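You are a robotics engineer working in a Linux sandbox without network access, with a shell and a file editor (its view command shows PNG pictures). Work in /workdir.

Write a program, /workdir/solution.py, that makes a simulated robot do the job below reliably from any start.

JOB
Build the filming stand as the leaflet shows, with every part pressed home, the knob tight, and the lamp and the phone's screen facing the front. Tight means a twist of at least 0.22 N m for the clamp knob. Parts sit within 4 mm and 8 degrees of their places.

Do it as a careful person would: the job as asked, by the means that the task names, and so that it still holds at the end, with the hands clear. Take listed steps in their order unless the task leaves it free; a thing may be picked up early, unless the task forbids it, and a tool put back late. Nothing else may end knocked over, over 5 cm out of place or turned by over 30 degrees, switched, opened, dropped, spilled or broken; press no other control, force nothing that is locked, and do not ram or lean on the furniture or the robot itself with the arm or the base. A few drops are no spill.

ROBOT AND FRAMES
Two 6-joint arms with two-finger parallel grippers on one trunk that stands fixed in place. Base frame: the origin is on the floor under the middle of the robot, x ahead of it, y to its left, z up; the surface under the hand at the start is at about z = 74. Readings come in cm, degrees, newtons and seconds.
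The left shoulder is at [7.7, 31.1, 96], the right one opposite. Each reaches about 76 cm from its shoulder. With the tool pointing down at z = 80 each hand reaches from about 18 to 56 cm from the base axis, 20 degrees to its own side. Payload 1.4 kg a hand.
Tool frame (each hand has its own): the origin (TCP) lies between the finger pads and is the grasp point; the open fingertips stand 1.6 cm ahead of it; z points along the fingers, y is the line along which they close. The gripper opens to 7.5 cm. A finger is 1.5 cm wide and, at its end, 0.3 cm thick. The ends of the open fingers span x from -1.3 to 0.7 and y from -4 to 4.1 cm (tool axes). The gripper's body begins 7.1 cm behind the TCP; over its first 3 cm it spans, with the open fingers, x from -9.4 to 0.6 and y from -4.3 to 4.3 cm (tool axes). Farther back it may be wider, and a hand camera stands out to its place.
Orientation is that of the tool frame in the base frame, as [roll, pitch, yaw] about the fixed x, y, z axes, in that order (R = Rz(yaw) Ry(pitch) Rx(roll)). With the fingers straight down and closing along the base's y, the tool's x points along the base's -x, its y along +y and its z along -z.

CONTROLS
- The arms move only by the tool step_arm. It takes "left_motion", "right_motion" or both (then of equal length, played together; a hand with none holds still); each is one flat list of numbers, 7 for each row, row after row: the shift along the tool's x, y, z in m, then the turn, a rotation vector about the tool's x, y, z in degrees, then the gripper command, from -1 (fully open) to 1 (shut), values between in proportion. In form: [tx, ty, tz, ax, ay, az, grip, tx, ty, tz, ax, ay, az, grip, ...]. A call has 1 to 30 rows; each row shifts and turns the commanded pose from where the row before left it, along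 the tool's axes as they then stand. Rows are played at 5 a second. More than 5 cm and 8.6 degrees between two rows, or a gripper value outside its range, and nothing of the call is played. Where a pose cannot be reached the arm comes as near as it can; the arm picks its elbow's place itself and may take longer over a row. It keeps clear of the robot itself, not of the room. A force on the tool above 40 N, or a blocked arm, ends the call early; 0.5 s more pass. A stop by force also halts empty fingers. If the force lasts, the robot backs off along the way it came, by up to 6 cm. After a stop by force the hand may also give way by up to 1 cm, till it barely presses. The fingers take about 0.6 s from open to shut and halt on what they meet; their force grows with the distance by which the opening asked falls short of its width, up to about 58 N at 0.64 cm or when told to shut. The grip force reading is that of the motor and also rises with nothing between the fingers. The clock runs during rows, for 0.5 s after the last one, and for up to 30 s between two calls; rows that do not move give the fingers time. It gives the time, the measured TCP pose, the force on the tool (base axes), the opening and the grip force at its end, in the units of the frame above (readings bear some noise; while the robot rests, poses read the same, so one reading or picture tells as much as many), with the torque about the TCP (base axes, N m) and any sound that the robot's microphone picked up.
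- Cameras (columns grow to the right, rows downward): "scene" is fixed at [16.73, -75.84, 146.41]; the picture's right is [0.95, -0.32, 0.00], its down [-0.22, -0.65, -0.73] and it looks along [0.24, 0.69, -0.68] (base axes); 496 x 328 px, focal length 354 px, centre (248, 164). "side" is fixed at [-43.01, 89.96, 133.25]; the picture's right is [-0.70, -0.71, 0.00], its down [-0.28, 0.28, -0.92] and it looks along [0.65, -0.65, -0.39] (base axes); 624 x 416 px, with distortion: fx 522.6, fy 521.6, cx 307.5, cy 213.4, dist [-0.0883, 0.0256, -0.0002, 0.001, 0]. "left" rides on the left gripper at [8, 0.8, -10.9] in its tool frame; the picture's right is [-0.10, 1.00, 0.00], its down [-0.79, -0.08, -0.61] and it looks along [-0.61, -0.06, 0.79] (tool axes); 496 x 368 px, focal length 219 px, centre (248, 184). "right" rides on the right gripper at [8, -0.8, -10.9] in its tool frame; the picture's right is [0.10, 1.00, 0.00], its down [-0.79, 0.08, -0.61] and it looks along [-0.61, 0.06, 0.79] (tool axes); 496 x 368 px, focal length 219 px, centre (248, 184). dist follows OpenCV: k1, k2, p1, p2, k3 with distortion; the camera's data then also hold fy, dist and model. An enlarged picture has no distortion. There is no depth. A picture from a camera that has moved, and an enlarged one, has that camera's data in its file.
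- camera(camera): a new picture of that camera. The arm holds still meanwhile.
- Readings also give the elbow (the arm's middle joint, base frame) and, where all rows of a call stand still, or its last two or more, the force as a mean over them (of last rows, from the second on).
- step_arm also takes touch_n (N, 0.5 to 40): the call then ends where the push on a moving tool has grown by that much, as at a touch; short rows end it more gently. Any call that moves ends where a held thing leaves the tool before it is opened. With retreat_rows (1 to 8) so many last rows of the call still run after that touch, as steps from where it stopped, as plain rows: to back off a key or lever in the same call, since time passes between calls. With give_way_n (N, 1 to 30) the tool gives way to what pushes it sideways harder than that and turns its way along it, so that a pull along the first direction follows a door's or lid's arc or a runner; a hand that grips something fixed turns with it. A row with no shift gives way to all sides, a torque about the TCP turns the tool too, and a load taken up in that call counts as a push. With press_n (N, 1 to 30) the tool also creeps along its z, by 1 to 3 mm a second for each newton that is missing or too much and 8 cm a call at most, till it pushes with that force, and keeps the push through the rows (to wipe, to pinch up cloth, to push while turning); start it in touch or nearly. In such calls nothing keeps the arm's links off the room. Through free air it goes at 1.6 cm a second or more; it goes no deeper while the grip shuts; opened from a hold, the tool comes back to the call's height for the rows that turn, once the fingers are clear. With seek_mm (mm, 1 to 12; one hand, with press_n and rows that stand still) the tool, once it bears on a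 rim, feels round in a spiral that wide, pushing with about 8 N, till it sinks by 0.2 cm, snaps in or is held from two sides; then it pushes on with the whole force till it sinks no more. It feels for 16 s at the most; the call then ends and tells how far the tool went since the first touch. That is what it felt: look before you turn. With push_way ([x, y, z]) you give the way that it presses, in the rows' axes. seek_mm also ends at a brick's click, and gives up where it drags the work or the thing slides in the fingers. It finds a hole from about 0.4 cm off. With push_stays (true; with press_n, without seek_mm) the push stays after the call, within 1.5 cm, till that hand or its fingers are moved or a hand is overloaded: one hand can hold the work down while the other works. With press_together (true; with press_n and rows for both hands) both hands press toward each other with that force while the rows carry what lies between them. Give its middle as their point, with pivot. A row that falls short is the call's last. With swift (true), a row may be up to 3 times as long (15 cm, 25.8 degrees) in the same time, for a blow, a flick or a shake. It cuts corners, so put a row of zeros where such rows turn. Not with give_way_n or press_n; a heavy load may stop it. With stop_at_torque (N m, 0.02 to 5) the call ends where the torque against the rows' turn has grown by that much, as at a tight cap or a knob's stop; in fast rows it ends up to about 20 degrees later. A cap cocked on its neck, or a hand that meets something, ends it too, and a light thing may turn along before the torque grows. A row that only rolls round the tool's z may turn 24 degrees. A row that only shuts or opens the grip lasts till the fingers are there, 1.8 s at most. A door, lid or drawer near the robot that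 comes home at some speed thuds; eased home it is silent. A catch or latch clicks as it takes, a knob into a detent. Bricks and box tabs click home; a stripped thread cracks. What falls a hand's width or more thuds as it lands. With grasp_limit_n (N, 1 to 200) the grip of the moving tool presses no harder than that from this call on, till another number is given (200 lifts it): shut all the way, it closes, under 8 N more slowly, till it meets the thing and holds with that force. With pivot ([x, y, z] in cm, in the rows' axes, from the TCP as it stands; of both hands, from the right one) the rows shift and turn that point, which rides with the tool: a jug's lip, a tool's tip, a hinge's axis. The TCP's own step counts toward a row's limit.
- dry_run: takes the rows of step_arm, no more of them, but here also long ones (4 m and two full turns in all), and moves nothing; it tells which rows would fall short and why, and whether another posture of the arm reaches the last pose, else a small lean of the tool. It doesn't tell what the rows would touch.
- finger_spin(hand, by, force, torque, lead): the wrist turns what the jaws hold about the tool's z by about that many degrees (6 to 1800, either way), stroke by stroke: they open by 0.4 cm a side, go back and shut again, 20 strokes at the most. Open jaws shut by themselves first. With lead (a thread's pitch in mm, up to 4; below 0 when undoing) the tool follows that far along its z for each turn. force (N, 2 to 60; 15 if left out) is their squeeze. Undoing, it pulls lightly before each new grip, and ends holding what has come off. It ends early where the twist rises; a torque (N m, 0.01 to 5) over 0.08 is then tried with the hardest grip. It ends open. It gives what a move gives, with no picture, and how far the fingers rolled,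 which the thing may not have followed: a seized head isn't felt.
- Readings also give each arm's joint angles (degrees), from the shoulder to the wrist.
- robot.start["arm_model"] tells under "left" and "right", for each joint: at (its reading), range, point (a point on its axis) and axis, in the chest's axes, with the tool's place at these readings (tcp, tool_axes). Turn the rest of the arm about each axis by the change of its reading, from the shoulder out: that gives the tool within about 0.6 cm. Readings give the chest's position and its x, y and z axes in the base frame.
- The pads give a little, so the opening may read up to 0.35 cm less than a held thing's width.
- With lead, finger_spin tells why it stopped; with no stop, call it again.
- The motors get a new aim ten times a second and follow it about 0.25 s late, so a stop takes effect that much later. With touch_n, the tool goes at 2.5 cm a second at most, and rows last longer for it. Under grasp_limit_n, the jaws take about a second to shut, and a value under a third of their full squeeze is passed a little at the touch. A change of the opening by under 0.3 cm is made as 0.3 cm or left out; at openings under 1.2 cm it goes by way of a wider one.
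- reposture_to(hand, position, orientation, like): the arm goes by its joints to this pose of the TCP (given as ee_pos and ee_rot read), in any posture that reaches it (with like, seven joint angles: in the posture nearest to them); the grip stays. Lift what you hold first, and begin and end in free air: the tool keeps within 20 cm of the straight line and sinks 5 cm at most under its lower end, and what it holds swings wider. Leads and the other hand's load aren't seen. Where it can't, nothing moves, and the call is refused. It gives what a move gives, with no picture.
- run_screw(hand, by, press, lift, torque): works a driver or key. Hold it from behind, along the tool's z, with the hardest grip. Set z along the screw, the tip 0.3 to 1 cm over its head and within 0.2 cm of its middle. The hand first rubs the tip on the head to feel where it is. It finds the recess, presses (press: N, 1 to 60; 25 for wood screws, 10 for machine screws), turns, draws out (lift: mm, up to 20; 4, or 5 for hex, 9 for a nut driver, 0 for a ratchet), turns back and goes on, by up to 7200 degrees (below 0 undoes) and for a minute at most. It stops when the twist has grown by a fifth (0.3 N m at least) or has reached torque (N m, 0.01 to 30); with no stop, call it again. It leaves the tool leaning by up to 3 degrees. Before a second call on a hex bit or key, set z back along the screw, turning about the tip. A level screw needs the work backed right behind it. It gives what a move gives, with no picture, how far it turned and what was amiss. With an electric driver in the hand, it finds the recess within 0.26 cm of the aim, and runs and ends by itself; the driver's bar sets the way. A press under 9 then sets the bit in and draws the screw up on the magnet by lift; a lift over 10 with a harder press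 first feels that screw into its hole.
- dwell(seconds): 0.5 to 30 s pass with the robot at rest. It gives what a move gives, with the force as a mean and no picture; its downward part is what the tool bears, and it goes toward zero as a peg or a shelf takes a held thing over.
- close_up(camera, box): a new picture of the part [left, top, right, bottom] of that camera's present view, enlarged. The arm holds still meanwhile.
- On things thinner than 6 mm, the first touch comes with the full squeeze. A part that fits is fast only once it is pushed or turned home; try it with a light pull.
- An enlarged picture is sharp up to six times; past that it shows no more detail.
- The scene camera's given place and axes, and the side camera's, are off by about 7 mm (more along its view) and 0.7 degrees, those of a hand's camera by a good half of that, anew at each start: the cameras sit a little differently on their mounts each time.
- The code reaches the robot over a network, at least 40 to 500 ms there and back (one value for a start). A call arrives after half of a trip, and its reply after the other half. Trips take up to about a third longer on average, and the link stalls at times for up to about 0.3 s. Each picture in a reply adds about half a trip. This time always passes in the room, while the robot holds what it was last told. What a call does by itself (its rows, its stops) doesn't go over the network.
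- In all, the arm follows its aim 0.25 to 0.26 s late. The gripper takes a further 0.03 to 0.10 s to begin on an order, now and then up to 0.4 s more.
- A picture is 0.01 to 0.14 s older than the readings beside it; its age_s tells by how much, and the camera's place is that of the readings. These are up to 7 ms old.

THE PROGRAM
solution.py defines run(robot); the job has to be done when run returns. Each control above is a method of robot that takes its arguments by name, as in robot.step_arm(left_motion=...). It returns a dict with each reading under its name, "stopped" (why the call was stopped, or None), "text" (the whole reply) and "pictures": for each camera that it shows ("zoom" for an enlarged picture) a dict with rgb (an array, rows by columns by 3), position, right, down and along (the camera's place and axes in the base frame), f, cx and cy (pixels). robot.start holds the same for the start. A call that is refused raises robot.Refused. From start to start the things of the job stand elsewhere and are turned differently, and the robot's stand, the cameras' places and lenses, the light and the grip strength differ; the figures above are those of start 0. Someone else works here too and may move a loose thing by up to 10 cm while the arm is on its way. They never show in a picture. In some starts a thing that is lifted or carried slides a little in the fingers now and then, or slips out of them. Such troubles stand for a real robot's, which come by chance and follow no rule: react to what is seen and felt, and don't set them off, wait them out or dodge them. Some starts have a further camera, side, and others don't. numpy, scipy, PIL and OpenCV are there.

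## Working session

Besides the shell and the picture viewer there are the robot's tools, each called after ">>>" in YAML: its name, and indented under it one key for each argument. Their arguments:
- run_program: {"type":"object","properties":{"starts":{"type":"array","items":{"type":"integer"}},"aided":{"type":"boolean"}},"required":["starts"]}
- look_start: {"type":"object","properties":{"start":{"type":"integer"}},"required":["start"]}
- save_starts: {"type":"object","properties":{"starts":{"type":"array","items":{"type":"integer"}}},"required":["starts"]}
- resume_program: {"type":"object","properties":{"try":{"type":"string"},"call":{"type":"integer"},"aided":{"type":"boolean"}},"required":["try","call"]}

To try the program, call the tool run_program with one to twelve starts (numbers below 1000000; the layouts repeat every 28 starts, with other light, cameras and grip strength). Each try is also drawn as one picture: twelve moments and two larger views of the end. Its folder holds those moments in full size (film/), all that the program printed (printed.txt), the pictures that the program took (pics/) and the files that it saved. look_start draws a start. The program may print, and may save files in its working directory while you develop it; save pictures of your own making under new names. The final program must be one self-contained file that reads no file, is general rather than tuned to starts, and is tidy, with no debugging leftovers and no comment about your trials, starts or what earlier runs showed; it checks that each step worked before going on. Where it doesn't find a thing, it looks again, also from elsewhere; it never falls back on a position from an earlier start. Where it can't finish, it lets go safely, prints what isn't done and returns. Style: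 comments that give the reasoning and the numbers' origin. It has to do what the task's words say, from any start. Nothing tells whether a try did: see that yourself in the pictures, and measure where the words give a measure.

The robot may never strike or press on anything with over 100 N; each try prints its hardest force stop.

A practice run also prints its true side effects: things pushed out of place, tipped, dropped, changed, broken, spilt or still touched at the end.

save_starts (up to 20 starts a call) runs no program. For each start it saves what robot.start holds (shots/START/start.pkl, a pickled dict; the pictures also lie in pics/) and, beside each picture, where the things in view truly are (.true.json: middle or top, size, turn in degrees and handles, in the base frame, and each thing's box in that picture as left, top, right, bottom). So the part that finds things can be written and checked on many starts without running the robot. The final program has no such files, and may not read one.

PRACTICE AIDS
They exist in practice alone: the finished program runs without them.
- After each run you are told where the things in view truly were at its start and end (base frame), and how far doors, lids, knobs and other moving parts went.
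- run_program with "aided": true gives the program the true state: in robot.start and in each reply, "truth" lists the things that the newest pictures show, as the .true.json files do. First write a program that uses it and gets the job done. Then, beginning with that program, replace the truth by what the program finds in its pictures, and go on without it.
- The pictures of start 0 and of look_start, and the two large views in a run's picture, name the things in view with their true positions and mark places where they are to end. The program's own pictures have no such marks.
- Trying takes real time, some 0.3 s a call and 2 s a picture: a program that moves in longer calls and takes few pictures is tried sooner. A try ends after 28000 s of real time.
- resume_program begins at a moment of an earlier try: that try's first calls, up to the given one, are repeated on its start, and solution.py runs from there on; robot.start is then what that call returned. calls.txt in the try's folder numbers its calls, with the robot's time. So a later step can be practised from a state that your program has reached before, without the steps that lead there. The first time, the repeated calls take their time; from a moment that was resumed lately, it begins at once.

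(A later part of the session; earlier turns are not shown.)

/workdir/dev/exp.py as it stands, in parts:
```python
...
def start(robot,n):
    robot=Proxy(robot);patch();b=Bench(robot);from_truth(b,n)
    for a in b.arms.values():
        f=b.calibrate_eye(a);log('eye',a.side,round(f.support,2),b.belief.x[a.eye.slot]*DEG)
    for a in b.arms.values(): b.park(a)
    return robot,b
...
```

View /workdir/runs/066_start248/film.png

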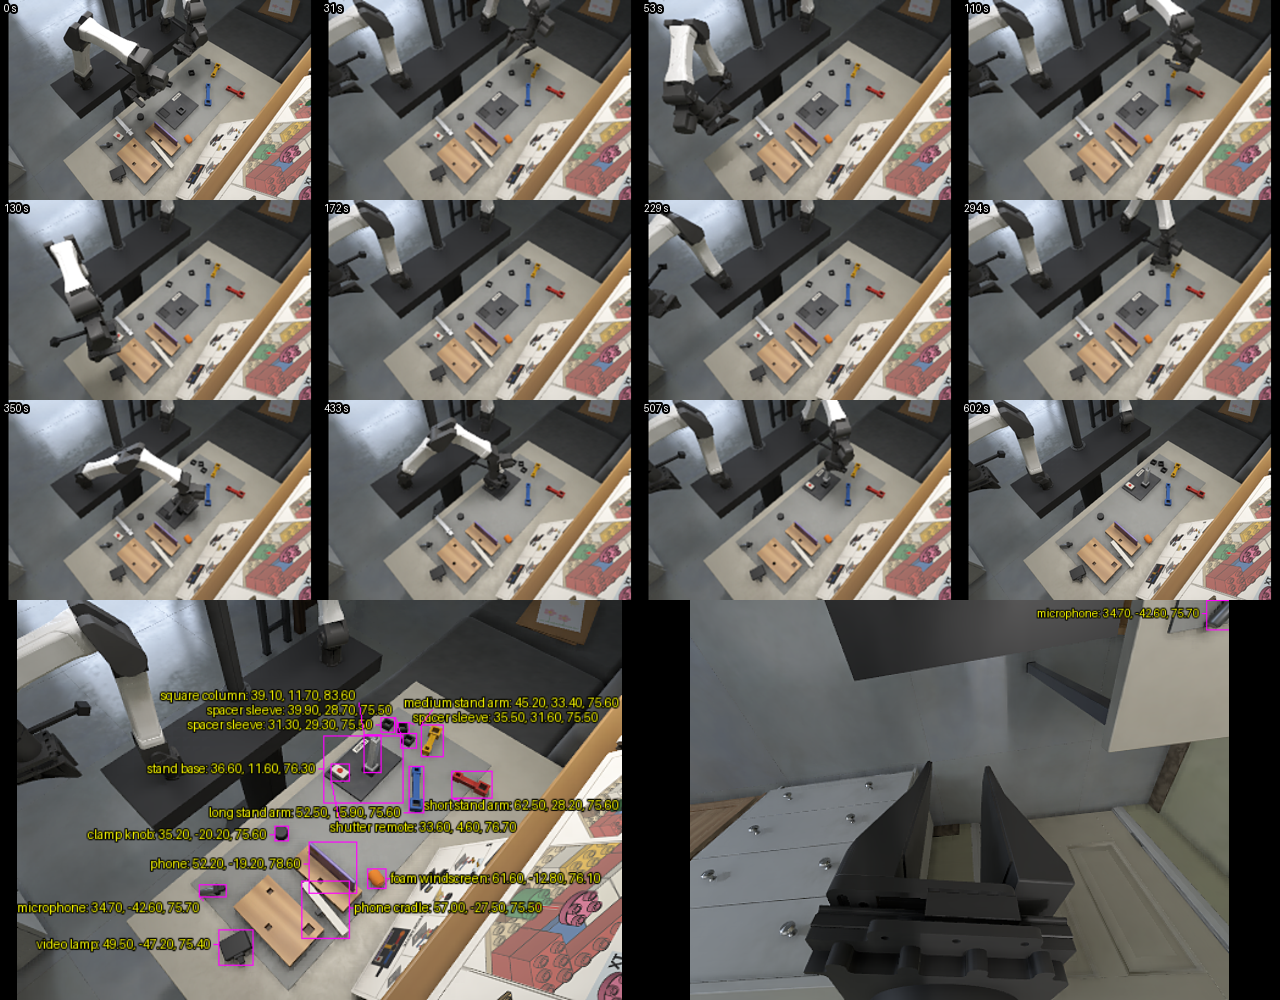

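View /workdir/runs/066_start246/film.png

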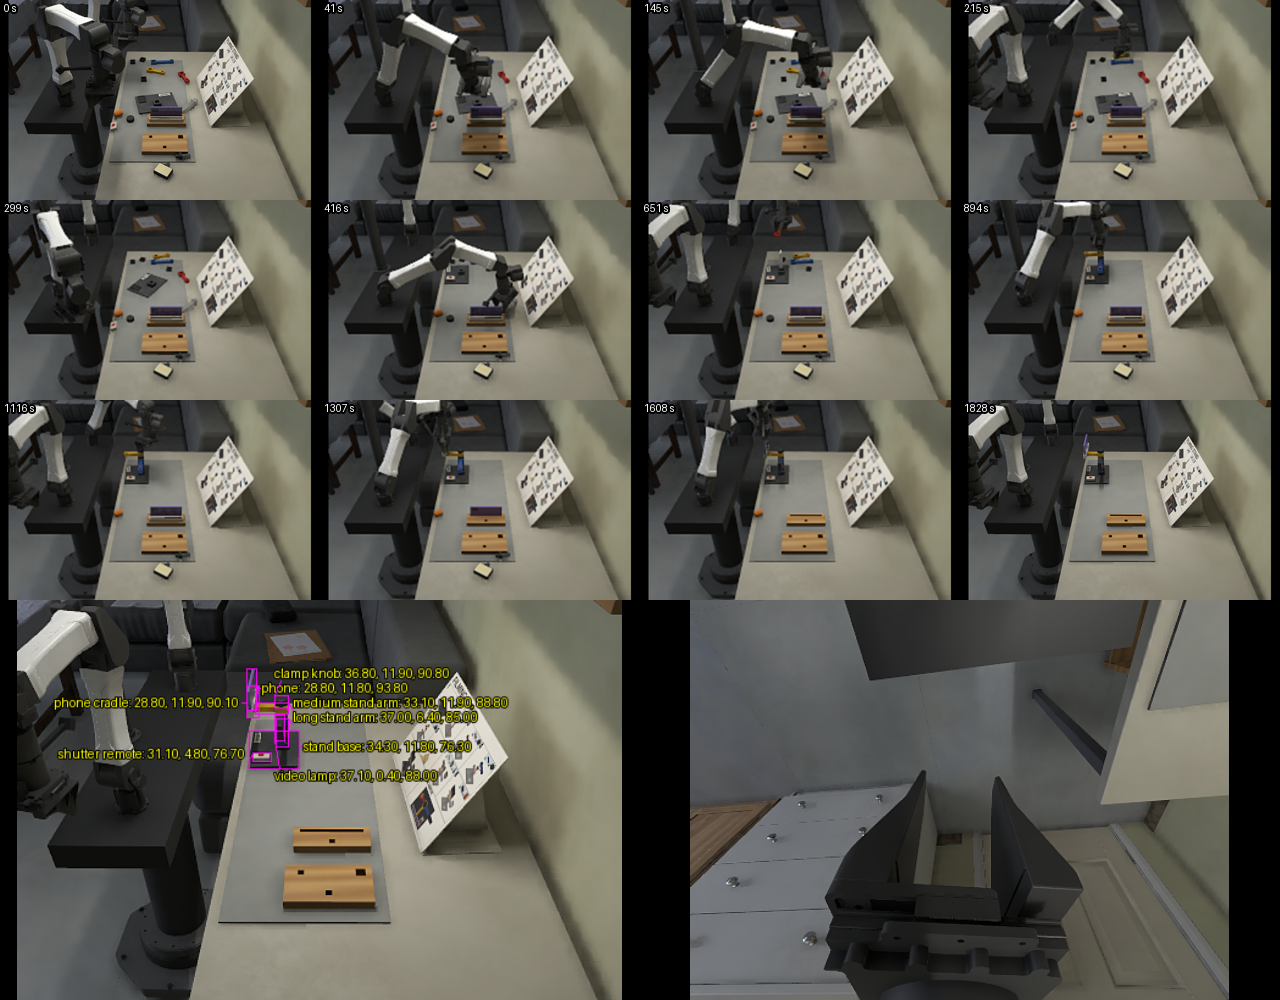

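View /workdir/runs/066_start247/film.png

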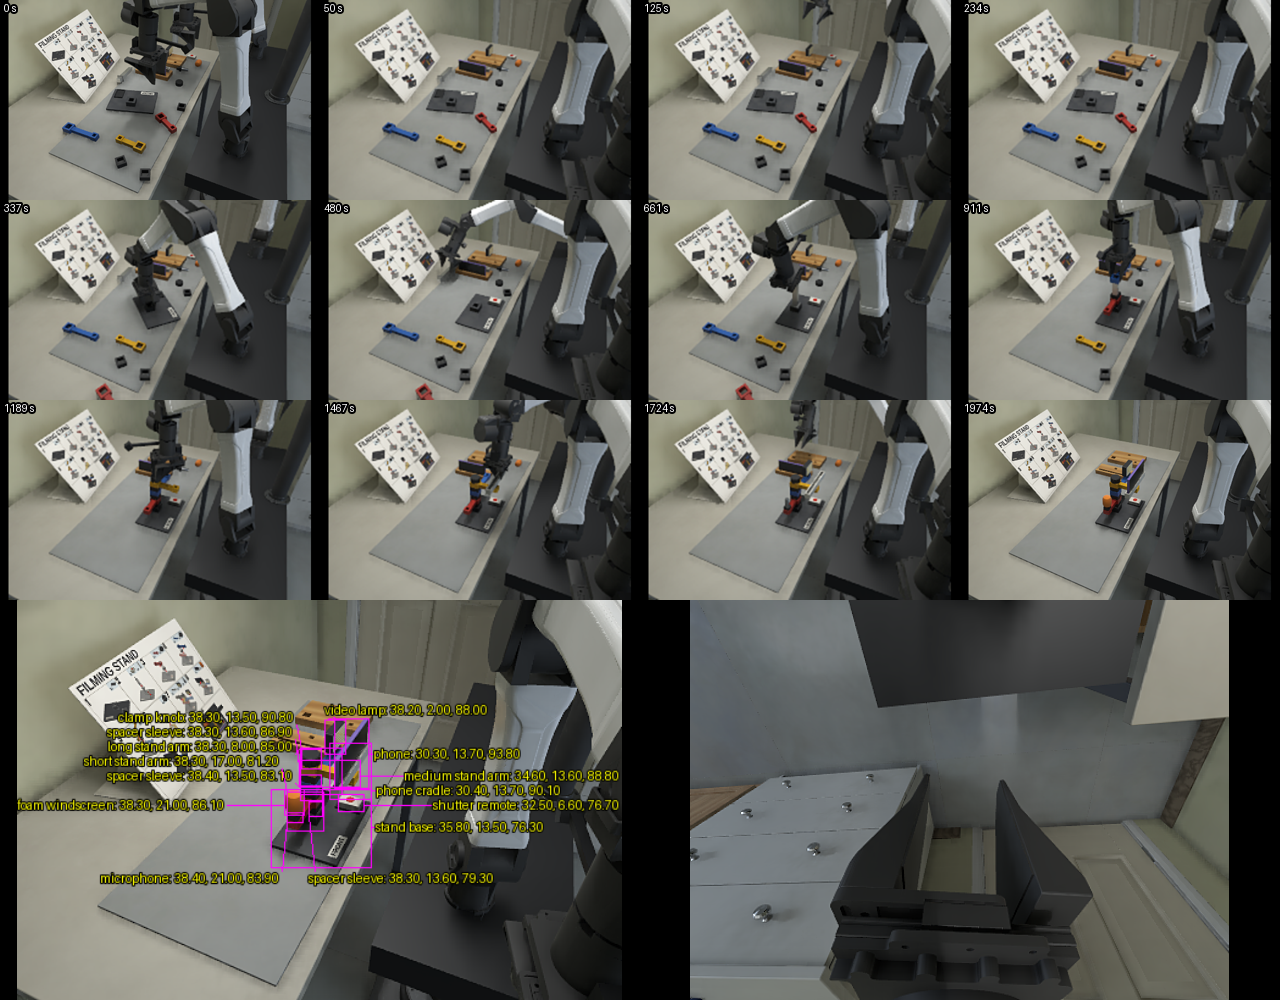

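View /workdir/runs/066_start249/film.png

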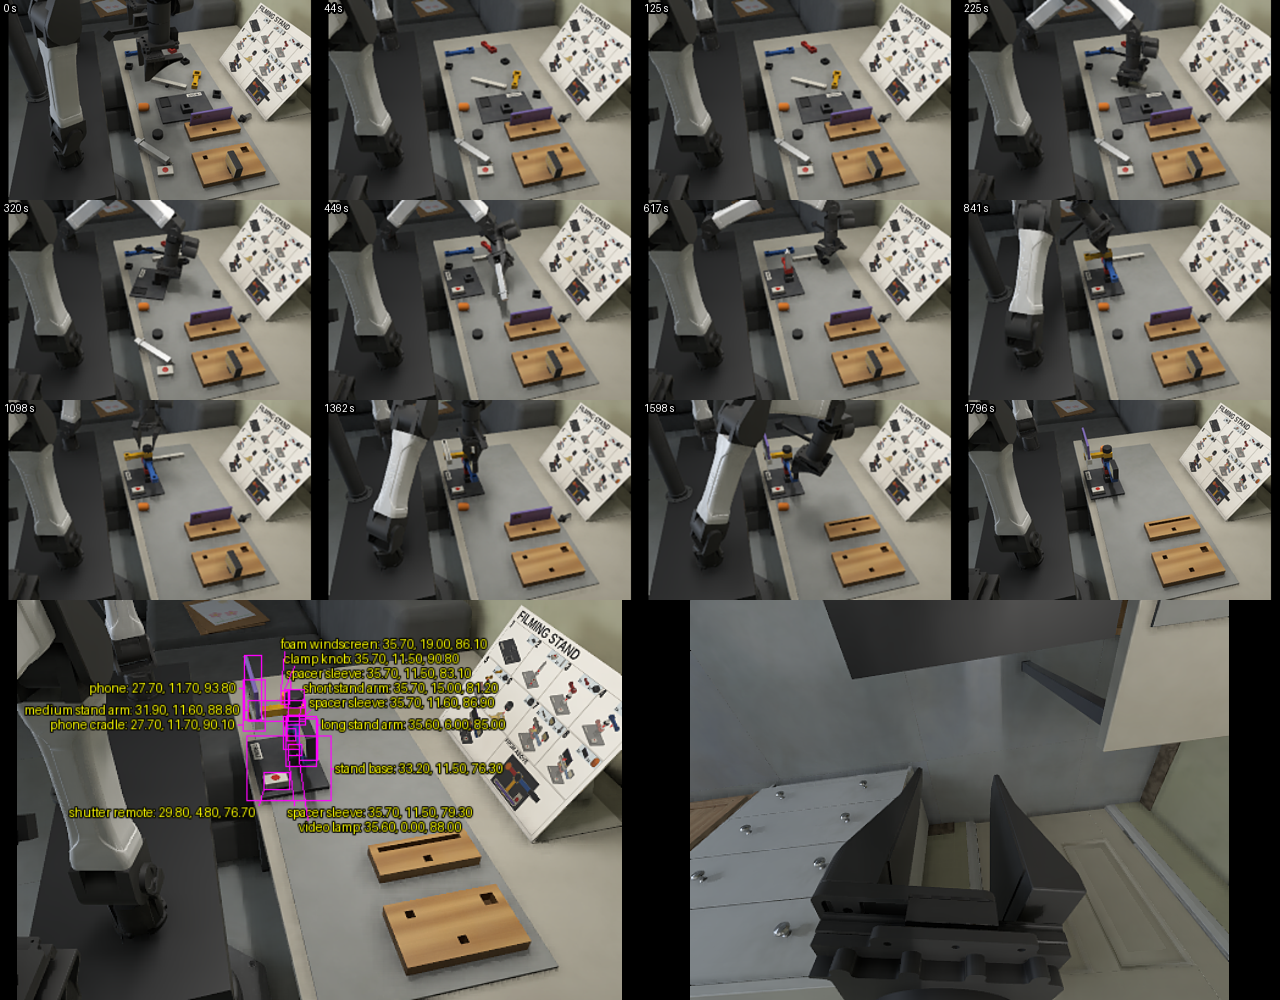

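```bash
cd /workdir && sed -n 222,246p runs/066_start248/calls.txt | cut -c1-200; ls runs/066_start248/pics | tail -14; cat src/f_arm.py
```

```text
222 511.0 s close_up
223 512.5 s step_arm
224 513.7 s step_arm
225 514.9 s step_arm
226 515.2 s close_up
227 515.7 s close_up
228 516.2 s close_up
229 518.4 s step_arm
230 520.0 s step_arm
231 521.0 s step_arm
232 522.4 s step_arm
233 523.7 s step_arm
234 525.1 s step_arm
235 526.5 s step_arm
236 527.9 s step_arm
237 529.3 s step_arm
238 530.3 s step_arm
239 531.8 s step_arm
240 533.6 s step_arm
241 533.9 s close_up
242 534.4 s close_up
243 541.2 s step_arm
244 542.5 s dwell
245 546.3 s dwell
246 550.0 s dwell
254_zoom.json
254_zoom.png
257_zoom.json
257_zoom.png
261_zoom.json
261_zoom.png
262_zoom.json
262_zoom.png
263_zoom.json
263_zoom.png
276_zoom.json
276_zoom.png
278_zoom.json
278_zoom.png
from e_belief import *

# --------------------------------------------------------------------------------------
# One arm. Its joints are springs with dry friction, so it is commanded joint by joint: a
# moving joint is led by its friction, and a force is asked for as a stretch of the springs.
# The figures are per joint, measured by moving the arm to and fro and pressing on the table.
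# --------------------------------------------------------------------------------------
FRICTION = np.array([0.38, 0.38, 0.38, 0.6, 0.62, 0.6])  # degrees of stretch at which an unloaded joint slips
STIFFNESS = np.radians([80, 80, 80, 10, 10, 10])         # N m for each degree of stretch
FLEX = np.array([0, 0.05, 0.02, 0.5, 0.7, 0.45])         # unread degrees for each N m of load
BACKLASH = np.array([0.16, 0.06, 0.02, 0.045, 0.05, 0.04])
WOBBLE = np.eye(6) * 0.1 ** 2                            # what these leave unexplained
WIDEST, FULL_GRIP = 7.5, 200                             # the widest opening; the limit that lifts all limits


class Trouble(Exception):
    """A step did not go as planned."""


class NoWay(Trouble):
    """An arm cannot get somewhere, and has not set out."""


def camera_pose(picture):
    u, _, v = np.linalg.svd(np.array([picture["right"], picture["down"], picture["along"]]).T)
    return pose(u @ v, picture["position"])


class Link:
    """The robot, with an ear for catches: they snap as they take, and pop as they let go."""

    def __init__(self, robot):
        self.robot, self.start, self.Refused, self.open_catches = robot, robot.start, robot.Refused, 0

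    def call(self, control, **arguments):
        reply = getattr(self.robot, control)(**arguments)
        heard = str(reply.get("heard"))
        self.open_catches += heard.count("pop") - heard.count("snap")
        return reply


class Arm:
    """Also the frame of its tool. Joint angles are always those that the motors read."""

    def __init__(self, robot, side, room):
        self.robot, self.side, self.belief = robot, side, room.belief
        self.offsets = self.belief.add(np.diag([0.45, 0.5, 0.45, 2.3, 1.9, 2.5]) ** 2)
        self.flex = self.belief.add(np.diag(0.3 * FLEX + 0.01) ** 2)
        self.wobble = self.belief.add(WOBBLE)
        self.root = Frame(room, shift(*foot(side)) @ turn(Y, -0.7), spread(1.0, 0.3, 0.4, 0.4, 0.6, 0.1))
        self.load, self.opening, self.slack = None, WIDEST, np.zeros(6)
        self._key = self._frames = None  # the last true frames, and what they were reckoned from
        self.q = inverse(self._read_pose(robot.start), side)
        self.take(robot.start)
        self.mount = inv(self._read_pose(robot.start)) @ camera_pose(robot.start["pictures"][side])
        self.eye = Frame(self, self.mount, spread(0.4, 0.3, 0.45, 0.3, 0.3, 0.3))
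        self.aim = None  # the commanded joint angles, while they are known
        self.twin = None  # the other arm

    # ---- where the arm truly is

    def _weight(self, q):
        return gravity_torques(chain(q, self.side), self.load.kind.mass if self.load else 0.0)

    def _error(self, q):
        x = self.belief.x
        return x[self.offsets] + x[self.wobble] + (FLEX + x[self.flex]) * self._weight(q) - self.slack

    def frames(self, q):
        return self.root.T @ shift(*-foot(self.side)) @ chain(q + self._error(q), self.side)

    def joints(self, T, rough=False):
        """The readings at which the tool truly has this pose (or each of many)."""
        q = inverse(shift(*foot(self.side)) @ inv(self.root.T) @ T, self.side)
        return q - (self.belief.x[self.offsets] if rough else self._error(q))

    @property
    def T(self):
        key = self.q.tobytes(), self.slack.tobytes(), self.belief.x[:self.root.slot.stop].tobytes(), self.load
        if self._key != key:
            self._key, self._frames = key, self.frames(self.q)
        return self._frames[6]

    def jacobian(self, point):
        H, J = self.root.jacobian(point), joint_twists(self.frames(self.q), point)
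        H[:, self.offsets], H[:, self.wobble], H[:, self.flex] = J, J, J * self._weight(self.q)
        return H

    # ---- readings

    def _read_pose(self, reply):
        return euler_pose(reply[self.side + "_ee_pos"], reply[self.side + "_ee_rot"])

    def take(self, reply, way=()):
        self.reply, self.width = reply, reply[self.side + "_width"]
        self.moved_to(self._read_pose(reply), way)

    def moved_to(self, read_pose, way=()):
        """Note new readings; the way there tells on which side of its backlash each joint lies."""
        q = inverse(read_pose, self.side)
        self.slack = np.clip(self.slack + q - self.q, -BACKLASH, BACKLASH)
        for passed in way:
            self.slack = np.where(np.abs(q - passed) > 0.8, BACKLASH * np.sign(q - passed), self.slack)
        self.belief.fade(self.wobble, math.exp(-norm(q - self.q) / 40), WOBBLE)
        self.q = q

    # ---- commands

    def resync(self):
        """Make the command known again, and free of any push, by commanding the pose that is read."""
        T = forward(self.rest(self.q), self.side)
        try:
            self.take(self.robot.call("reposture_to", hand=self.side, position=T[:3, 3].tolist(), orientation=euler_angles(T).tolist()))
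            self.aim = inverse(T, self.side)
        except self.robot.Refused:
            self.aim = self.rest(self.q)

    def rest(self, q, force=(0, 0, 0)):
        """The command under which the arm stays at q, bears its load and exerts a force at the TCP."""
        frames = chain(q, self.side)
        weight = 9.81 * self.load.kind.mass if self.load else 0.0
        return q + torques(frames, frames[..., 6, :3, 3], np.asarray(force) + weight * Z) / STIFFNESS

    def friction(self, q):
        """The stretch that keeps each joint sliding; it grows by an eighth of the joint's load."""
        return FRICTION + np.abs(self._weight(q)) / 8 / STIFFNESS

    def play(self, aims, **options):
        """Command these joint angles, one row each. False if the robot stopped short."""
        if self.aim is None:
            self.resync()
        poses = forward(np.vstack([self.aim, aims]), self.side)
        steps = []
        for A, B in zip(poses, poses[1:]):
            far, angle = apart(A, B)
            between_rows = slide(A, B, max(1, math.ceil(max(far / 4.8, angle / 8.3))))
            steps += list(inv(between_rows[:-1]) @ between_rows[1:])
        grip = 1 - 2 * self.opening / WIDEST
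        rows = [[*D[:3, 3] / 100, *np.degrees(rotvec(D[:3, :3])), grip] for D in steps]
        way = [self.q] + list(aims[:-3])
        for first in range(0, len(rows), 30):
            reply = self.robot.call("step_arm", **{self.side + "_motion": np.ravel(rows[first:first + 30]).tolist()}, **options)
            self.take(reply, way if first + 30 >= len(rows) else ())
            short = reply["stopped"] or any("out of reach" in key for key in reply)
            self.aim = None if short else np.array(aims[-1])
            if reply["stopped"]:
                # A stop resets the commands of both arms.
                self.twin.aim = None
            if self.load and self.width < 0.4:
                self.aim = None
                raise Trouble(f"the {self.load.name} slipped out of the hand")
            if short:
                return False
        return True

    def follow(self, way, speed=1.0, force=(0, 0, 0), **options):
        """Go through joint waypoints, easing in and out; at speed 1 a row is 3.5 cm or 6 degrees."""
        way = np.vstack([self.q, way])
        poses = forward(way, self.side)
        lengths = [max(far / 3.5, angle / 6, np.abs(b - a).max() / 6) + 1e-6
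                   for a, b, A, B in zip(way, way[1:], poses, poses[1:]) for far, angle in [apart(A, B)]]
        marks, stops = np.r_[0, np.cumsum(lengths)], [0.0]
        while stops[-1] < marks[-1]:
            done = stops[-1]
            stops.append(done + min(speed, 0.25 + 0.6 * done, 0.08 + 0.4 * (marks[-1] - done)))
        Q = np.array([np.interp(stops, marks, joint) for joint in way.T]).T
        # A joint is led only while it has further to go than its shortest slip.
        pace = np.diff(Q, axis=0)
        lead = self.friction(Q[1:]) * np.sign(pace) * (np.abs(pace) > 0.01) * (np.ptp(Q, axis=0) > 0.25)
        return self.play(self.rest(Q[1:], force) + lead, **options)

    def line(self, T, speed=0.4, **options):
        """Take the tool to a pose on a straight line."""
        return self.follow(self.joints(slide(self.T, T, 1 + int(apart(self.T, T)[0]))[1:]), speed, **options)

    def settle(self, T, point, allowed, tries=6):
        """Bring the tool to a pose. allowed: the covariance of a harmless error about the point.

        A joint slips by no less than 0.3 degrees and stops some 0.12 degrees from its aim, so
        each try moves only those few joints that promise the smallest error.
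        """
        weights = inv(np.linalg.cholesky(allowed))
        boost = np.zeros(6)
        for _ in range(tries + 1):
            error = weights @ lever(point - self.T[:3, 3]) @ between(self.T, T)
            if norm(error) < 1 or _ == tries:
                break
            J = weights @ joint_twists(self.frames(self.q), point)
            best = norm(error) ** 2, np.zeros(6)
            for chosen in map(np.array, itertools.product((0, 1), repeat=6)):
                step = np.linalg.solve((J * chosen).T @ (J * chosen) + 0.01 * np.eye(6), (J * chosen).T @ error)
                step = np.sign(step) * np.maximum(np.abs(step), 0.3) * chosen
                left = norm(J @ step - error) ** 2 + ((0.12 * J * chosen) ** 2).sum()
                best = min(best, (left, step), key=lambda option: option[0])
            step, before = best[1], self.q
            if not step.any():
                break
            self.play([self.rest(self.q + step) + np.sign(step) * (self.friction(self.q) + boost)] * 2)
            boost = np.where((step != 0) & (np.abs(self.q - before) < 0.1), boost + 0.22, 0)
        if norm(error) > 4:
            # So large a miss tells that the command is not what it is thought to be.
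            self.aim = None
        return norm(error)

    def grip(self, opening, limit=FULL_GRIP):
        """Work the fingers, and wait until they are there or bear on something, with a force up to the limit."""
        self.opening, before = float(np.clip(opening, 0, WIDEST)), np.inf
        for _ in range(6):
            self.play([self.rest(self.q)], grasp_limit_n=limit)
            force = self.reply[self.side + "_gripper_force"]
            bearing = self.width > self.opening and (force > 20 or force > limit / 2 and self.width > before - 0.1)
            if bearing or abs(self.width - self.opening) < 0.3:
                break
            before = self.width
```

```bash
cd /workdir && grep -n "stopped on its way\|no free way" src/*.py | cut -c1-200; grep -n "def " src/g_bench.py | cut -c1-150
```

```text
src/g_bench.py:245:            raise NoWay(f"no free way for the {arm.side} arm")
src/g_bench.py:250:            raise Trouble(f"the {arm.side} arm was stopped on its way")
14:def belied(result):
20:    def __init__(self, robot):
31:    def board(self):
34:    def all(self, kind):
37:    def standing(self):
40:    def on_table(self, points):
46:    def lay(self, thing):
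51:    def loose(self, thing):
54:    def rides_on(self, thing, other):
59:    def view(self, name, picture):
72:    def picture(self, name, points=None, margin=1.0):
87:    def keep(self, view):
93:    def hiders(self, *but):
96:    def observe(self, view, thing, jump=None, riders=(), least=SEEN):
132:    def edge_on(self, view, thing):
136:    def see_squash(self, view, thing, others):
144:    def believe(self, H, T, prior, result, floor):
147:    def rests_like(self, thing, T):
153:    def calibrate_eye(self, arm):
169:    def obstacles(self, *but):
172:    def gaps(self, points, radii, obstacles, table=True):
185:    def hand_gaps(self, tools, opening, obstacles):
188:    def thing_gaps(self, kind, poses, obstacles):
191:    def arm_gaps(self, arm, frames, obstacles, other=True):
201:    def clearance(self, arm, Q, other=True):
212:    def route(self, arm, goal):
217:        def lifted(end, height):
220:        def candidates():
248:    def move(self, arm, goal):
252:    def go(self, arm, T):
258:    def park(self, arm):
267:    def stretch(self, arm):
271:    def viewpoints(self, point, distance, avoid, busy=None):
295:    def go_look(self, point, distance, avoid=(), busy=None):
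```

```bash
cd /workdir && cat src/g_bench.py | head -420 | cut -c1-190
```

```text
from f_arm import *

# --------------------------------------------------------------------------------------
# The workplace as a whole: looking at things, and finding a free way among them.
# --------------------------------------------------------------------------------------
SLIP = spread(0.5, 0.05, 0.5, 2, 9, 2)            # how a thing may slide between the pads, in the tool's axes
NUDGE = spread(0.8, 0.8, 0, 0, 0, 8)              # how a thing may be pushed about on the table
SEATED = spread(0.04, 0.04, 0.04, 0.6, 0.6, 1.5)  # the play of a part in its seat
SEEN = 0.35                                       # the share of a thing's edges that a picture has to bear out
ATTITUDES = np.array([turn(Y, -outward) @ turn(X, sideways) @ turn(Z, yaw) @ turn(Y, 180) for outward in range(-30, 71, 10)
                      for sideways in range(-60, 61, 20) for yaw in range(-120, 121, 30)])


def belied(result):
    """Whether a picture tells against a fit: enough of the thing should show, and too little of that does."""
    return result.count > 35 and result.support < SEEN


class Bench:
    def __init__(self, robot):
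        self.robot, self.room, self.things = robot, Room(), []
        self.belief, self.reserved, self.unseen, self.greys = self.room.belief, [], [], {}
        self.arms = {side: Arm(robot, side, self.room) for side in SIDES}
        self.arms["left"].twin, self.arms["right"].twin = self.arms["right"], self.arms["left"]
        self.lenses = robot.start["pictures"]
        self.eyes = {name: self.arms[name].eye if name in SIDES else
                     Frame(self.room, camera_pose(picture), spread(0.6, 0.6, 0.6, 0.6, 0.6, 0.6))
                     for name, picture in self.lenses.items()}

    @property
    def board(self):
        return next(t for t in self.things if t.kind is WORK_BOARD)

    def all(self, kind):
        return [t for t in self.things if t.kind is kind]

    def standing(self):
        return [t for t in self.things if not isinstance(t.parent, Arm)]

    def on_table(self, points):
        """Roughly: the table goes on for 20 cm round the board, but for 4 cm only at the robot's side."""
        if not self.all(WORK_BOARD):
            return (np.abs(points[..., :2] - (48, 0)) < (34, 68)).all(-1)
        return (np.abs(apply(inv(self.board.T), points)[..., :2] - (0, 5)) < (62, 30)).all(-1)

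    def lay(self, thing):
        """A thing lies loose from now on. What lies on the board goes along if the board is pushed."""
        on_board = (np.abs(apply(inv(self.board.T), thing.middle)[:2]) < (42, 17.5)).all()
        thing.hand_to(self.board if on_board else self.room)

    def loose(self, thing):
        return thing.parent in (self.room, self.board)

    def rides_on(self, thing, other):
        return isinstance(thing, Thing) and (thing.parent is other or self.rides_on(thing.parent, other))

    # ---- looking

    def view(self, name, picture):
        """Wrap a picture with its camera and with what the robot hides in it."""
        arm = self.arms.get(name)
        if arm:
            arm.moved_to(camera_pose(picture) @ inv(arm.mount))
        covers = [(hand_outline(round(a.width, 1), a is not arm), inv(self.eyes[name].T) @ a.T) for a in self.arms.values()]
        covers.append((TRUNK, inv(self.eyes[name].T)))
        balls = [ball for a in self.arms.values() if a is not arm
                 for ball in zip(arm_balls(a.frames(a.q))[:LINK_BALLS], BALL_RADII)]
        view = View(picture, self.eyes[name].T, covers, balls)
        view.eye, view.name = self.eyes[name], name
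        return view

    def picture(self, name, points=None, margin=1.0):
        """A new picture, enlarged round some points with a margin in cm."""
        lens = View(self.lenses[name], self.eyes[name].T)
        if points is None:
            half, middle = lens.size / 2, lens.size / 2
        else:
            pixels = np.clip(lens.project(points), 0, lens.size)
            near = max(np.linalg.norm(points - lens.camera[:3, 3], axis=1).min(), 5)
            half = np.ptp(pixels, axis=0) / 2 + margin * lens.f / near
            # An enlarged picture is sharp up to six times.
            half = lens.size / 2 * np.clip((half / (lens.size / 2)).max(), 1 / 6, 1)
            middle = np.clip((pixels.min(0) + pixels.max(0)) / 2, half, lens.size - half)
        corners = [int(round(v)) for v in (*(middle - half), *(middle + half))]
        return self.view(name, self.robot.call("close_up", camera=name, box=corners)["pictures"]["zoom"])

    def keep(self, view):
        """Pin a view's camera to the room, so that the view stays of use after the arm has moved on."""
        view.eye = Frame(view.eye, np.eye(4), np.zeros((6, 6)))
        view.eye.hand_to(self.room)
        return view

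    def hiders(self, *but):
        return [(t.kind.body, t.T) for t in self.things if t not in but and t.kind is not WORK_BOARD]

    def observe(self, view, thing, jump=None, riders=(), least=SEEN):
        """Fit a thing in a view and, if enough of its edges are there, believe it. Returns the fit.

        jump: the covariance of a slip or a push that the thing may or may not have had.
        riders: things that are fitted as one with it; together they are harder to mistake.
        """
        T, view.camera = thing.T, view.eye.T
        H = thing.jacobian(T[:3, 3]) - view.eye.jacobian(T[:3, 3])
        others = [(t.shape, t.T) for t in self.things if t not in (thing, *riders) and t.kind is not WORK_BOARD]
        # However sharp the picture, the shapes and the lens are true to 0.15 mm across, 0.4 % in range.
        sight = thing.middle - view.camera[:3, 3]
        floor, play = spread(0.015, 0.015, 0.015, 0.15, 0.15, 0.15), 4 * SEATED * bool(riders)
        floor[:3, :3] += 0.004 ** 2 * np.outer(sight, sight)
        if self.edge_on(view, thing):
            floor, jump = floor + in_axes(T, spread(0.6, 0, 0.6, 0, 5, 0)), None
        if thing.kind.soft and isinstance(thing.parent, Arm) and view.eye is thing.parent.eye:
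            floor[:3, :3] += 0.02 ** 2 * np.outer(sight, sight)
            self.see_squash(view, thing, others)
        prior, items = self.belief.covariance(H) + floor + play, [(t.shape, inv(T) @ t.T) for t in (thing, *riders)]
        result = fit([view], items, T, prior, others)
        if jump is not None:
            wider = prior + in_axes(thing.parent.T, jump)
            afar = max((fit([view], items, T, wider, others, start, wide=start is None) for start in (result.T, None, None)),
                       key=lambda option: option.support)
            change = between(T, afar.T)
            surprise = change @ inv(prior - play + afar.cov) @ change
            better = afar.support > result.support + (-0.02 if surprise > 25 else 0.07)
            # A few edge points can be fitted almost anywhere.
            if better and afar.support >= least and afar.count > 35:
                thing.loosen(jump)
                result, prior = afar, wider
        if result.support >= least:
            # No picture tells how a round thing is turned about its axis.
            self.believe(H, T, prior, result, floor + play + in_axes(T, spread(0, 0, 0, 0, 0, 90)) * (thing.kind.turns > 4))
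        return result

    def edge_on(self, view, thing):
        """Seen from within its own plane, the phone shows little of where in that plane it is."""
        return thing.kind is PHONE and abs(unit(thing.middle - view.eye.T[:3, 3]) @ thing.T[:3, 1]) < 0.25

    def see_squash(self, view, thing, others):
        """Foam flattens evenly between the pads, to 1.7 mm more than the opening reads, but may also keep round."""
        across, whole = thing.local[1, :3], thing.kind.shape
        flattening = 1 - (thing.parent.width + 0.17) / np.ptp(whole.corners[:, 0])
        flat = Shape(moved(whole.solids, pose(np.eye(3) - flattening * np.outer(across, across))), 0.08)
        cov = spread(0.2, 0.2, 0.2, 3, 3, 3)
        thing.squashed = max((flat, whole), key=lambda shape: fit([view], [(shape, np.eye(4))], thing.T, cov, others).support)

    def believe(self, H, T, prior, result, floor):
        self.belief.update(H, result.information, (result.information + inv(prior)) @ between(T, result.T), floor)

    def rests_like(self, thing, T):
        """A thing has come to rest with the height and the lean of this pose."""
        goal = nudge(thing.T, np.r_[0, 0, T[2, 3] - thing.T[2, 3], rotvec(swing(thing.T[:3, :3] @ T[2, :3], Z)[:3, :3])])
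        information = inv(spread(1e3, 1e3, 0.02, 0.1, 0.1, 1e4))
        self.belief.update(thing.jacobian(thing.T[:3, 3]), information, information @ between(thing.T, goal), 0)

    def calibrate_eye(self, arm):
        """Find where the hand's camera truly sits, from the fingers in its picture."""
        fingers = Shape(finger(1, arm.width) + finger(-1, arm.width))
        view = self.picture(arm.side, apply(arm.T, fingers.corners[fingers.corners[:, 2] > -2]), 1.5)
        view.covers = []
        T = arm.T
        H = arm.jacobian(T[:3, 3]) - arm.eye.jacobian(T[:3, 3])
        floor = spread(0.03, 0.02, 0.05, 0.3, 0.3, 0.3)
        prior = self.belief.covariance(H) + floor
        result = fit([view], [(fingers, np.eye(4))], T, prior)
        if result.support > 0.4:
            self.believe(H, T, prior, result, floor)
        return result

    # ---- clearance

    def obstacles(self, *but):
        return [(t.kind.body, t.T) for t in self.standing() if t not in but] + self.unseen

    def gaps(self, points, radii, obstacles, table=True):
        """For each row of balls: the least distance to the table and the obstacles, up to 4 cm."""
        gap = np.minimum((points[..., 2] - radii - TABLE).min(-1), 4.0) if table else np.full(len(points), 4.0)
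        low, high = points.min(-2), points.max(-2)
        for shape, T in obstacles:
            corners = apply(T, shape.corners)
            lower, upper = corners.min(0) - 4 - radii.max(), corners.max(0) + 4 + radii.max()
            rows = np.flatnonzero(((high > lower) & (low < upper)).all(-1))
            row, ball = np.nonzero(((points[rows] > lower) & (points[rows] < upper)).all(-1))
            if len(row):
                np.minimum.at(gap, rows[row], shape.distance(apply(inv(T), points[rows[row], ball])) - radii[ball])
        return gap

    def hand_gaps(self, tools, opening, obstacles):
        return self.gaps(apply(tools, hand_points(opening)), HAND[:, 3], obstacles + [(KEEP_OFF, np.eye(4))])

    def thing_gaps(self, kind, poses, obstacles):
        return self.gaps(apply(poses, kind.probes), np.zeros(len(kind.probes)), obstacles)

    def arm_gaps(self, arm, frames, obstacles, other=True):
        """The links against the things and the trunk, the hand against its upper arm, and all against the other arm."""
        balls = arm_balls(frames)
        gap = np.minimum(self.gaps(balls[:, :LINK_BALLS], BALL_RADII[:LINK_BALLS], obstacles),
                         (TRUNK.distance(balls[:, 6:LINK_BALLS]) - BALL_RADII[6:LINK_BALLS]).min(-1) + 1)
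        gap = np.minimum(gap, ball_gaps(balls, balls)[:, :UPPER_BALLS, LINK_BALLS:].min((1, 2)) + 1)
        if other:
            gap = np.minimum(gap, ball_gaps(balls, arm_balls(arm.twin.frames(arm.twin.q))).min((1, 2)) - 1)
        return gap

    def clearance(self, arm, Q, other=True):
        frames = arm.frames(Q)
        obstacles = self.obstacles() + [(t.kind.body, t.T) for t in self.things if other and t.parent is arm.twin]
        gap = np.minimum(self.arm_gaps(arm, frames, obstacles, other),
                         self.hand_gaps(frames[:, 6], max(arm.width, arm.opening), obstacles))
        if arm.load:
            gap = np.minimum(gap, self.thing_gaps(arm.load.kind, frames[:, 6] @ arm.load.local, obstacles))
        return gap

    # ---- going places

    def route(self, arm, goal):
        """Joint waypoints to the goal that keep 2 cm clear, or near the ends as clear as these are."""
        ends = np.array([arm.q, goal])
        tools, end_gaps = arm.frames(ends)[:, 6], self.clearance(arm, ends)

        def lifted(end, height):
            return np.clip(arm.joints(shift(z=max(0, height - tools[end, 2, 3])) @ tools[end]), LOW + 1, HIGH - 1)

        def candidates():
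            yield []
            for rise in (3, 6, 9, 13, 17, 22):
                height = tools[:, 2, 3].min() + rise
                yield [lifted(0, height), lifted(1, height)]
            for rise in (2, 5, 9):
                height = tools[:, 2, 3].max() + rise
                yield [lifted(0, height), lifted(1, height)]
            for attempt in range(120):
                up = [lifted(end, tools[end, 2, 3] + RANDOM.uniform(0, 14)) for end in (0, 1)]
                via = (up[0] + up[1]) / 2 + (RANDOM.normal(size=6) * (8, 8, 10, 15, 10, 25) - (0, 8, 5, 0, 0, 0)) * (0.4 + attempt / 70)
                yield [up[0], np.clip(via, LOW + 1, HIGH - 1), up[1]]

        best = -np.inf, None
        for vias in candidates():
            way = np.array([arm.q, *vias, goal])
            marks = np.r_[0, np.cumsum(np.abs(np.diff(way, axis=0)) @ (0.7, 0.6, 0.6, 0.4, 0.3, 0.15) + 1e-6)]
            stops = np.linspace(0, marks[-1], 3 + int(marks[-1] / 2))
            Q = np.array([np.interp(stops, marks, joint) for joint in way.T]).T
            needed = np.minimum(2.0, np.minimum(end_gaps[0] + 0.08 * stops, end_gaps[1] + 0.08 * stops[::-1]) - 0.25)
            spare = (self.clearance(arm, Q) - needed).min()
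            if spare >= 0:
                return Q[1:]
            best = max(best, (spare, Q[1:]), key=lambda option: option[0])
        if best[0] < -1.0:
            raise NoWay(f"no free way for the {arm.side} arm")
        return best[1]

    def move(self, arm, goal):
        if not arm.follow(self.route(arm, goal)):
            raise Trouble(f"the {arm.side} arm was stopped on its way")

    def go(self, arm, T):
        goal = arm.joints(T)
        if leeway(goal) < -1:
            raise Trouble(f"out of the {arm.side} arm's reach")
        self.move(arm, goal)

    def park(self, arm):
        """Out to the arm's own side and a little back, where it is in the way of neither the other arm nor the cameras.

        This pose is close to a joint's limit, so it goes by the readings, whatever their errors are thought to be.
        """
        T = shift(*foot(arm.side)) @ turn(Z, 105 * SIDES[arm.side]) @ shift(19, 0, 4) @ turn(Y, 180)
        if apart(forward(arm.q, arm.side), T)[0] > 4:
            self.move(arm, inverse(T, arm.side))

    def stretch(self, arm):
        """Straight ahead of the arm's foot, high over the table."""
        self.move(arm, inverse(shift(*foot(arm.side)) @ shift(26, 0, 4) @ turn(Y, 180), arm.side))

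    def viewpoints(self, point, distance, avoid, busy=None):
        """Arms and tool poses from which a hand's camera has a clear sight of a point, the best first."""
        options, hiders = [], self.hiders() + [(TRUNK, np.eye(4))]
        for arm in [busy.twin] if busy else self.arms.values():
            # The fingers fill the lower half of the picture, so the point goes into the upper half.
            sight = apply(arm.eye.local, distance * unit(Z - 0.38 * Y))
            tools = shift(*point) @ turn(Z, heading(point - foot(arm.side))) @ ATTITUDES @ shift(*-sight)
            Q, rays = arm.joints(tools, True), unit(apply(tools, arm.eye.local[None, :3, 3])[:, 0] - point)
            cost = 10 * (1 - rays[:, 2]) + 5 / np.maximum(leeway(Q), 1) + np.abs(Q - arm.q).max(1) / 100
            for eye in avoid:
                cost += 6 * np.clip((rays @ unit(eye - point) - 0.85) / 0.15, 0, 1)
            # A look at the phone should show one of its faces.
            for phone in self.all(PHONE):
                if not busy and norm(phone.middle - point) < 2:
                    cost += 12 * np.clip((0.45 - np.abs(rays @ phone.T[:3, 1])) / 0.15, 0, 1)
            good = np.flatnonzero(leeway(Q) > 3)
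            options += [(cost[i], arm, tools[i], rays[i]) for i in good[self.clearance(arm, Q[good], bool(busy)) > 2]]
        if busy:
            hiders.append((hand_outline(round(busy.width, 1), True), busy.T))
        for _, arm, T, ray in sorted(options, key=lambda option: option[0]):
            line = point + np.outer(np.arange(5, distance - 5), ray)
            if self.gaps(line[None], np.zeros(len(line)), hiders)[0] > 0.7:
                yield arm, T

    def go_look(self, point, distance, avoid=(), busy=None):
        """Bring a hand's camera over a point, this near if it can, and unlike the eyes to avoid. A busy arm stays."""
        for further in (0, 6, 12, 18):
            for arm, T in itertools.islice(self.viewpoints(point, distance + further, avoid, busy), 0, 9, 8):
                if not busy:
                    self.park(arm.twin)
                try:
                    self.go(arm, T)
                    return arm
                except NoWay:
                    continue
        raise Trouble("no place to look from")
```

```bash
cd /workdir && cat > solution.py <<'EOF'
def run(robot):
    print(robot.start["text"])
    print({k: v for k, v in robot.start.items() if k not in ("pictures", "text", "arm_model")})
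EOF
grep -n "def inverse" -A32 src/c_kinematics.py | cut -c1-170; grep -n "^LOW\|^HIGH\|def leeway" -A2 src/c_kinematics.py | cut -c1-170; cat runs/066_start248/pics/278_zoom.json | cut -c1-600; cat runs/066_start248/pics/276_zoom.json | cut -c1-600
```

```text
39:def inverse(T, side):
40-    """Joint angles for one tool pose or many (elbow up); a pose too far off gives a straight elbow."""
41-    wrist = T[..., :3, 3] - T[..., :3, 0] * TOOL[0] - T[..., :3, 2] * TOOL[1] - foot(side)
42-    q1 = np.arctan2(wrist[..., 1], wrist[..., 0])
43-    c, s = np.cos(q1)[..., None], np.sin(q1)[..., None]
44-    radial, sideways = c * T[..., 0, :3] + s * T[..., 1, :3], c * T[..., 1, :3] - s * T[..., 0, :3]
45-    pitch = np.arctan2(radial[..., 2], T[..., 2, 2]) % (2 * math.pi)
46-    r = np.hypot(wrist[..., 0], wrist[..., 1]) - SHOULDER - WRIST * np.sin(pitch)
47-    z = wrist[..., 2] - WRIST * np.cos(pitch)
48-    fore = math.hypot(*FOREARM)
49-    bend = np.arccos(np.clip((r * r + z * z - UPPER_ARM ** 2 - fore ** 2) / (2 * UPPER_ARM * fore), -1, 1))
50-    q2 = np.arctan2(r, z) - np.arctan2(fore * np.sin(bend), UPPER_ARM + fore * np.cos(bend))
51-    q3 = bend - math.atan2(*FOREARM)
52-    q5, q6 = -np.arcsin(np.clip(sideways[..., 2], -1, 1)), np.arctan2(sideways[..., 0], sideways[..., 1])
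53-    return np.degrees(np.stack([q1, q2, q3, pitch - q2 - q3, q5, q6], -1))
54-
55-
56-def leeway(q):
57-    """Degrees left to the nearest joint limit; below zero, the pose is out of reach."""
58-    return np.minimum(q - LOW, HIGH - q).min(-1)
59-
60-
61-def joint_axes(frames):
62-    return np.stack([frames[..., j, :3, axis] for j, axis in enumerate(AXES)], -2)
63-
64-
65-def joint_twists(frames, point):
66-    """Columns: the twist about the point that one degree of each joint gives."""
67-    axes = joint_axes(frames)
68-    return np.c_[cross(axes, point - frames[:6, :3, 3]), axes].T * math.pi / 180
69-
70-
71-def torques(frames, point, force):
13:LOW, HIGH = np.array([-110, -60, 28, -88, -88, -118.0]), np.array([110, 110, 170, 88, 88, 118.0])
14-
15-
--
56:def leeway(q):
57-    """Degrees left to the nearest joint limit; below zero, the pose is out of reach."""
58-    return np.minimum(q - LOW, HIGH - q).min(-1)
{"position": [28.88, 11.79, 99.81], "right": [0.0658, 0.9978, 0.0016], "down": [0.6843, -0.0463, 0.7278], "along": [0.7262, -0.0467, -0.6859], "f": 409.9, "cx": 263.9, "cy": 242.8, "age_s": 0.032}
{"position": [28.86, 11.79, 99.78], "right": [0.066, 0.9978, 0.0019], "down": [0.6846, -0.0466, 0.7274], "along": [0.7259, -0.0466, -0.6863], "f": 346.5, "cx": 260.6, "cy": 235.3, "age_s": 0.032}
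```

>>> resume_program:
  try: "066_start248"
  call: 243

```text
start 248: the program ran to its end; ended at 541 s after 0 calls; force stops 0; side effects: none; picture: runs/067_start248/film.png
truly, at the start (base frame, cm): stand base middle [46.2, -3.3, 76.3], turned -90.0 degrees; spacer sleeve middle [37.4, 35.9, 75.5], turned 41.0 degrees; short stand arm middle [62.5, 28.1, 75.6], turned 10.0 degrees; spacer sleeve middle [31.8, 5.9, 75.5], turned 20.0 degrees; long stand arm middle [52.5, 15.8, 75.6], turned 126.0 degrees; spacer sleeve middle [35.8, 21.7, 75.5], turned -126.0 degrees; medium stand arm middle [45.2, 33.3, 75.6], turned 17.0 degrees; phone middle [52.3, -19.3, 78.6], turned -180.0 degrees; shutter remote middle [35.3, -35.4, 75.4], turned -82.0 degrees; square column middle [32.5, -30.0, 75.9], turned 176.0 degrees; clamp knob middle [35.3, -20.4, 75.6], turned 0.0 degrees; microphone middle [34.8, -42.7, 75.7], turned -124.0 degrees; foam windscreen middle [61.7, -12.8, 76.1], turned 166.0 degrees; video lamp middle [49.5, -47.3, 75.4], turned -110.0 degrees; phone cradle middle [57.1, -27.6, 75.5], turned 173.0 degrees; phone block middle [52.3, -21.3, 75.7], turned -90.0 degrees
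truly, at the end (base frame, cm): stand base middle [36.6, 11.6, 76.3], turned -87.0 degrees; spacer sleeve middle [35.5, 31.6, 75.5], turned 41.0 degrees; short stand arm middle [62.5, 28.2, 75.6], turned 10.0 degrees; spacer sleeve middle [31.3, 29.3, 75.5], turned 99.0 degrees; long stand arm middle [52.5, 15.9, 75.6], turned 126.0 degrees; spacer sleeve middle [39.9, 28.7, 75.5], turned -85.0 degrees; medium stand arm middle [45.2, 33.4, 75.6], turned 17.0 degrees; phone middle [52.2, -19.2, 78.6], turned -180.0 degrees; shutter remote middle [33.6, 4.6, 76.7], turned -88.0 degrees; square column middle [39.1, 11.7, 83.6], turned -87.0 degrees; clamp knob middle [35.2, -20.2, 75.6], turned 0.0 degrees; microphone middle [34.7, -42.6, 75.7], turned -124.0 degrees; foam windscreen middle [61.6, -12.8, 76.1], turned -117.0 degrees; video lamp middle [49.5, -47.2, 75.4], turned -109.0 degrees; phone cradle middle [57.0, -27.5, 75.5], turned 173.0 degrees
t: 541.2
left_ee_pos: [13.43, 15.9, 135.79]
left_ee_rot: [-101.5, 16.2, -138.8]
left_ft_force: [-2.2, 0.2, 0.7]
left_ft_torque: [0.07, 0.08, -0.04]
left_width: 5.64
left_gripper_force: 0.0
left_joint angles: [23.1, -36.8, 0.0, 63.5, 75.1, 68.0, 68.9]
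left_elbow: [-6.71, 35.39, 117.09]
left hand out of reach, approached as far as the arm can: row 21 (row 21: the arm can't take that pose from this posture; short by 2.1 cm and 2.0 degrees)
right_ee_pos: [0.9, -48.47, 100.12]
right_ee_rot: [-179.9, 0.2, 74.8]
right_ft_force: [0.9, -1.5, -2.4]
right_ft_torque: [-0.09, -0.06, -0.07]
right_width: 3.14
right_gripper_force: 0.1
right_joint angles: [-105.3, -8.0, 0.0, 107.1, 80.6, 90.1, 0.0]
right_elbow: [6.38, -28.39, 122.1]
left joints allow a turn about the tool's z of: [0.0, -50.0]
chest position: [0.0, -0.02, 96.01]
chest axes: [[1.0, 0.0, 0.0], [0.0, 1.0, 0.0], [0.0, 0.0, 1.0]]
{'stopped': None, 't': 541.2, 'left_ee_pos': [13.43, 15.9, 135.79], 'left_ee_rot': [-101.5, 16.2, -138.8], 'left_ft_force': [-2.2, 0.2, 0.7], 'left_ft_torque': [0.07, 0.08, -0.04], 'left_width': 5.64, 'left_gripper_force': 0.0, 'left_joint angles': [23.1, -36.8, 0.0, 63.5, 75.1, 68.0, 68.9], 'left_elbow': [-6.71, 35.39, 117.09], 'left hand out of reach, approached as far as the arm can': "row 21 (row 21: the arm can't take that pose from this posture; short by 2.1 cm and 2.0 degrees)", 'right_ee_pos': [0.9, -48.47, 100.12], 'right_ee_rot': [-179.9, 0.2, 74.8], 'right_ft_force': [0.9, -1.5, -2.4], 'right_ft_torque': [-0.09, -0.06, -0.07], 'right_width': 3.14, 'right_gripper_force': 0.1, 'right_joint angles': [-105.3, -8.0, 0.0, 107.1, 80.6, 90.1, 0.0], 'right_elbow': [6.38, -28.39, 122.1], "left joints allow a turn about the tool's z of": [0.0, -50.0], 'chest position': [0.0, -0.02, 96.01], 'chest axes': [[1.0, 0.0, 0.0], [0.0, 1.0, 0.0], [0.0, 0.0, 1.0]]}
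```

```bash
cd /workdir && cp /tmp/final_065.py solution.py
```

```text
(no output)
```

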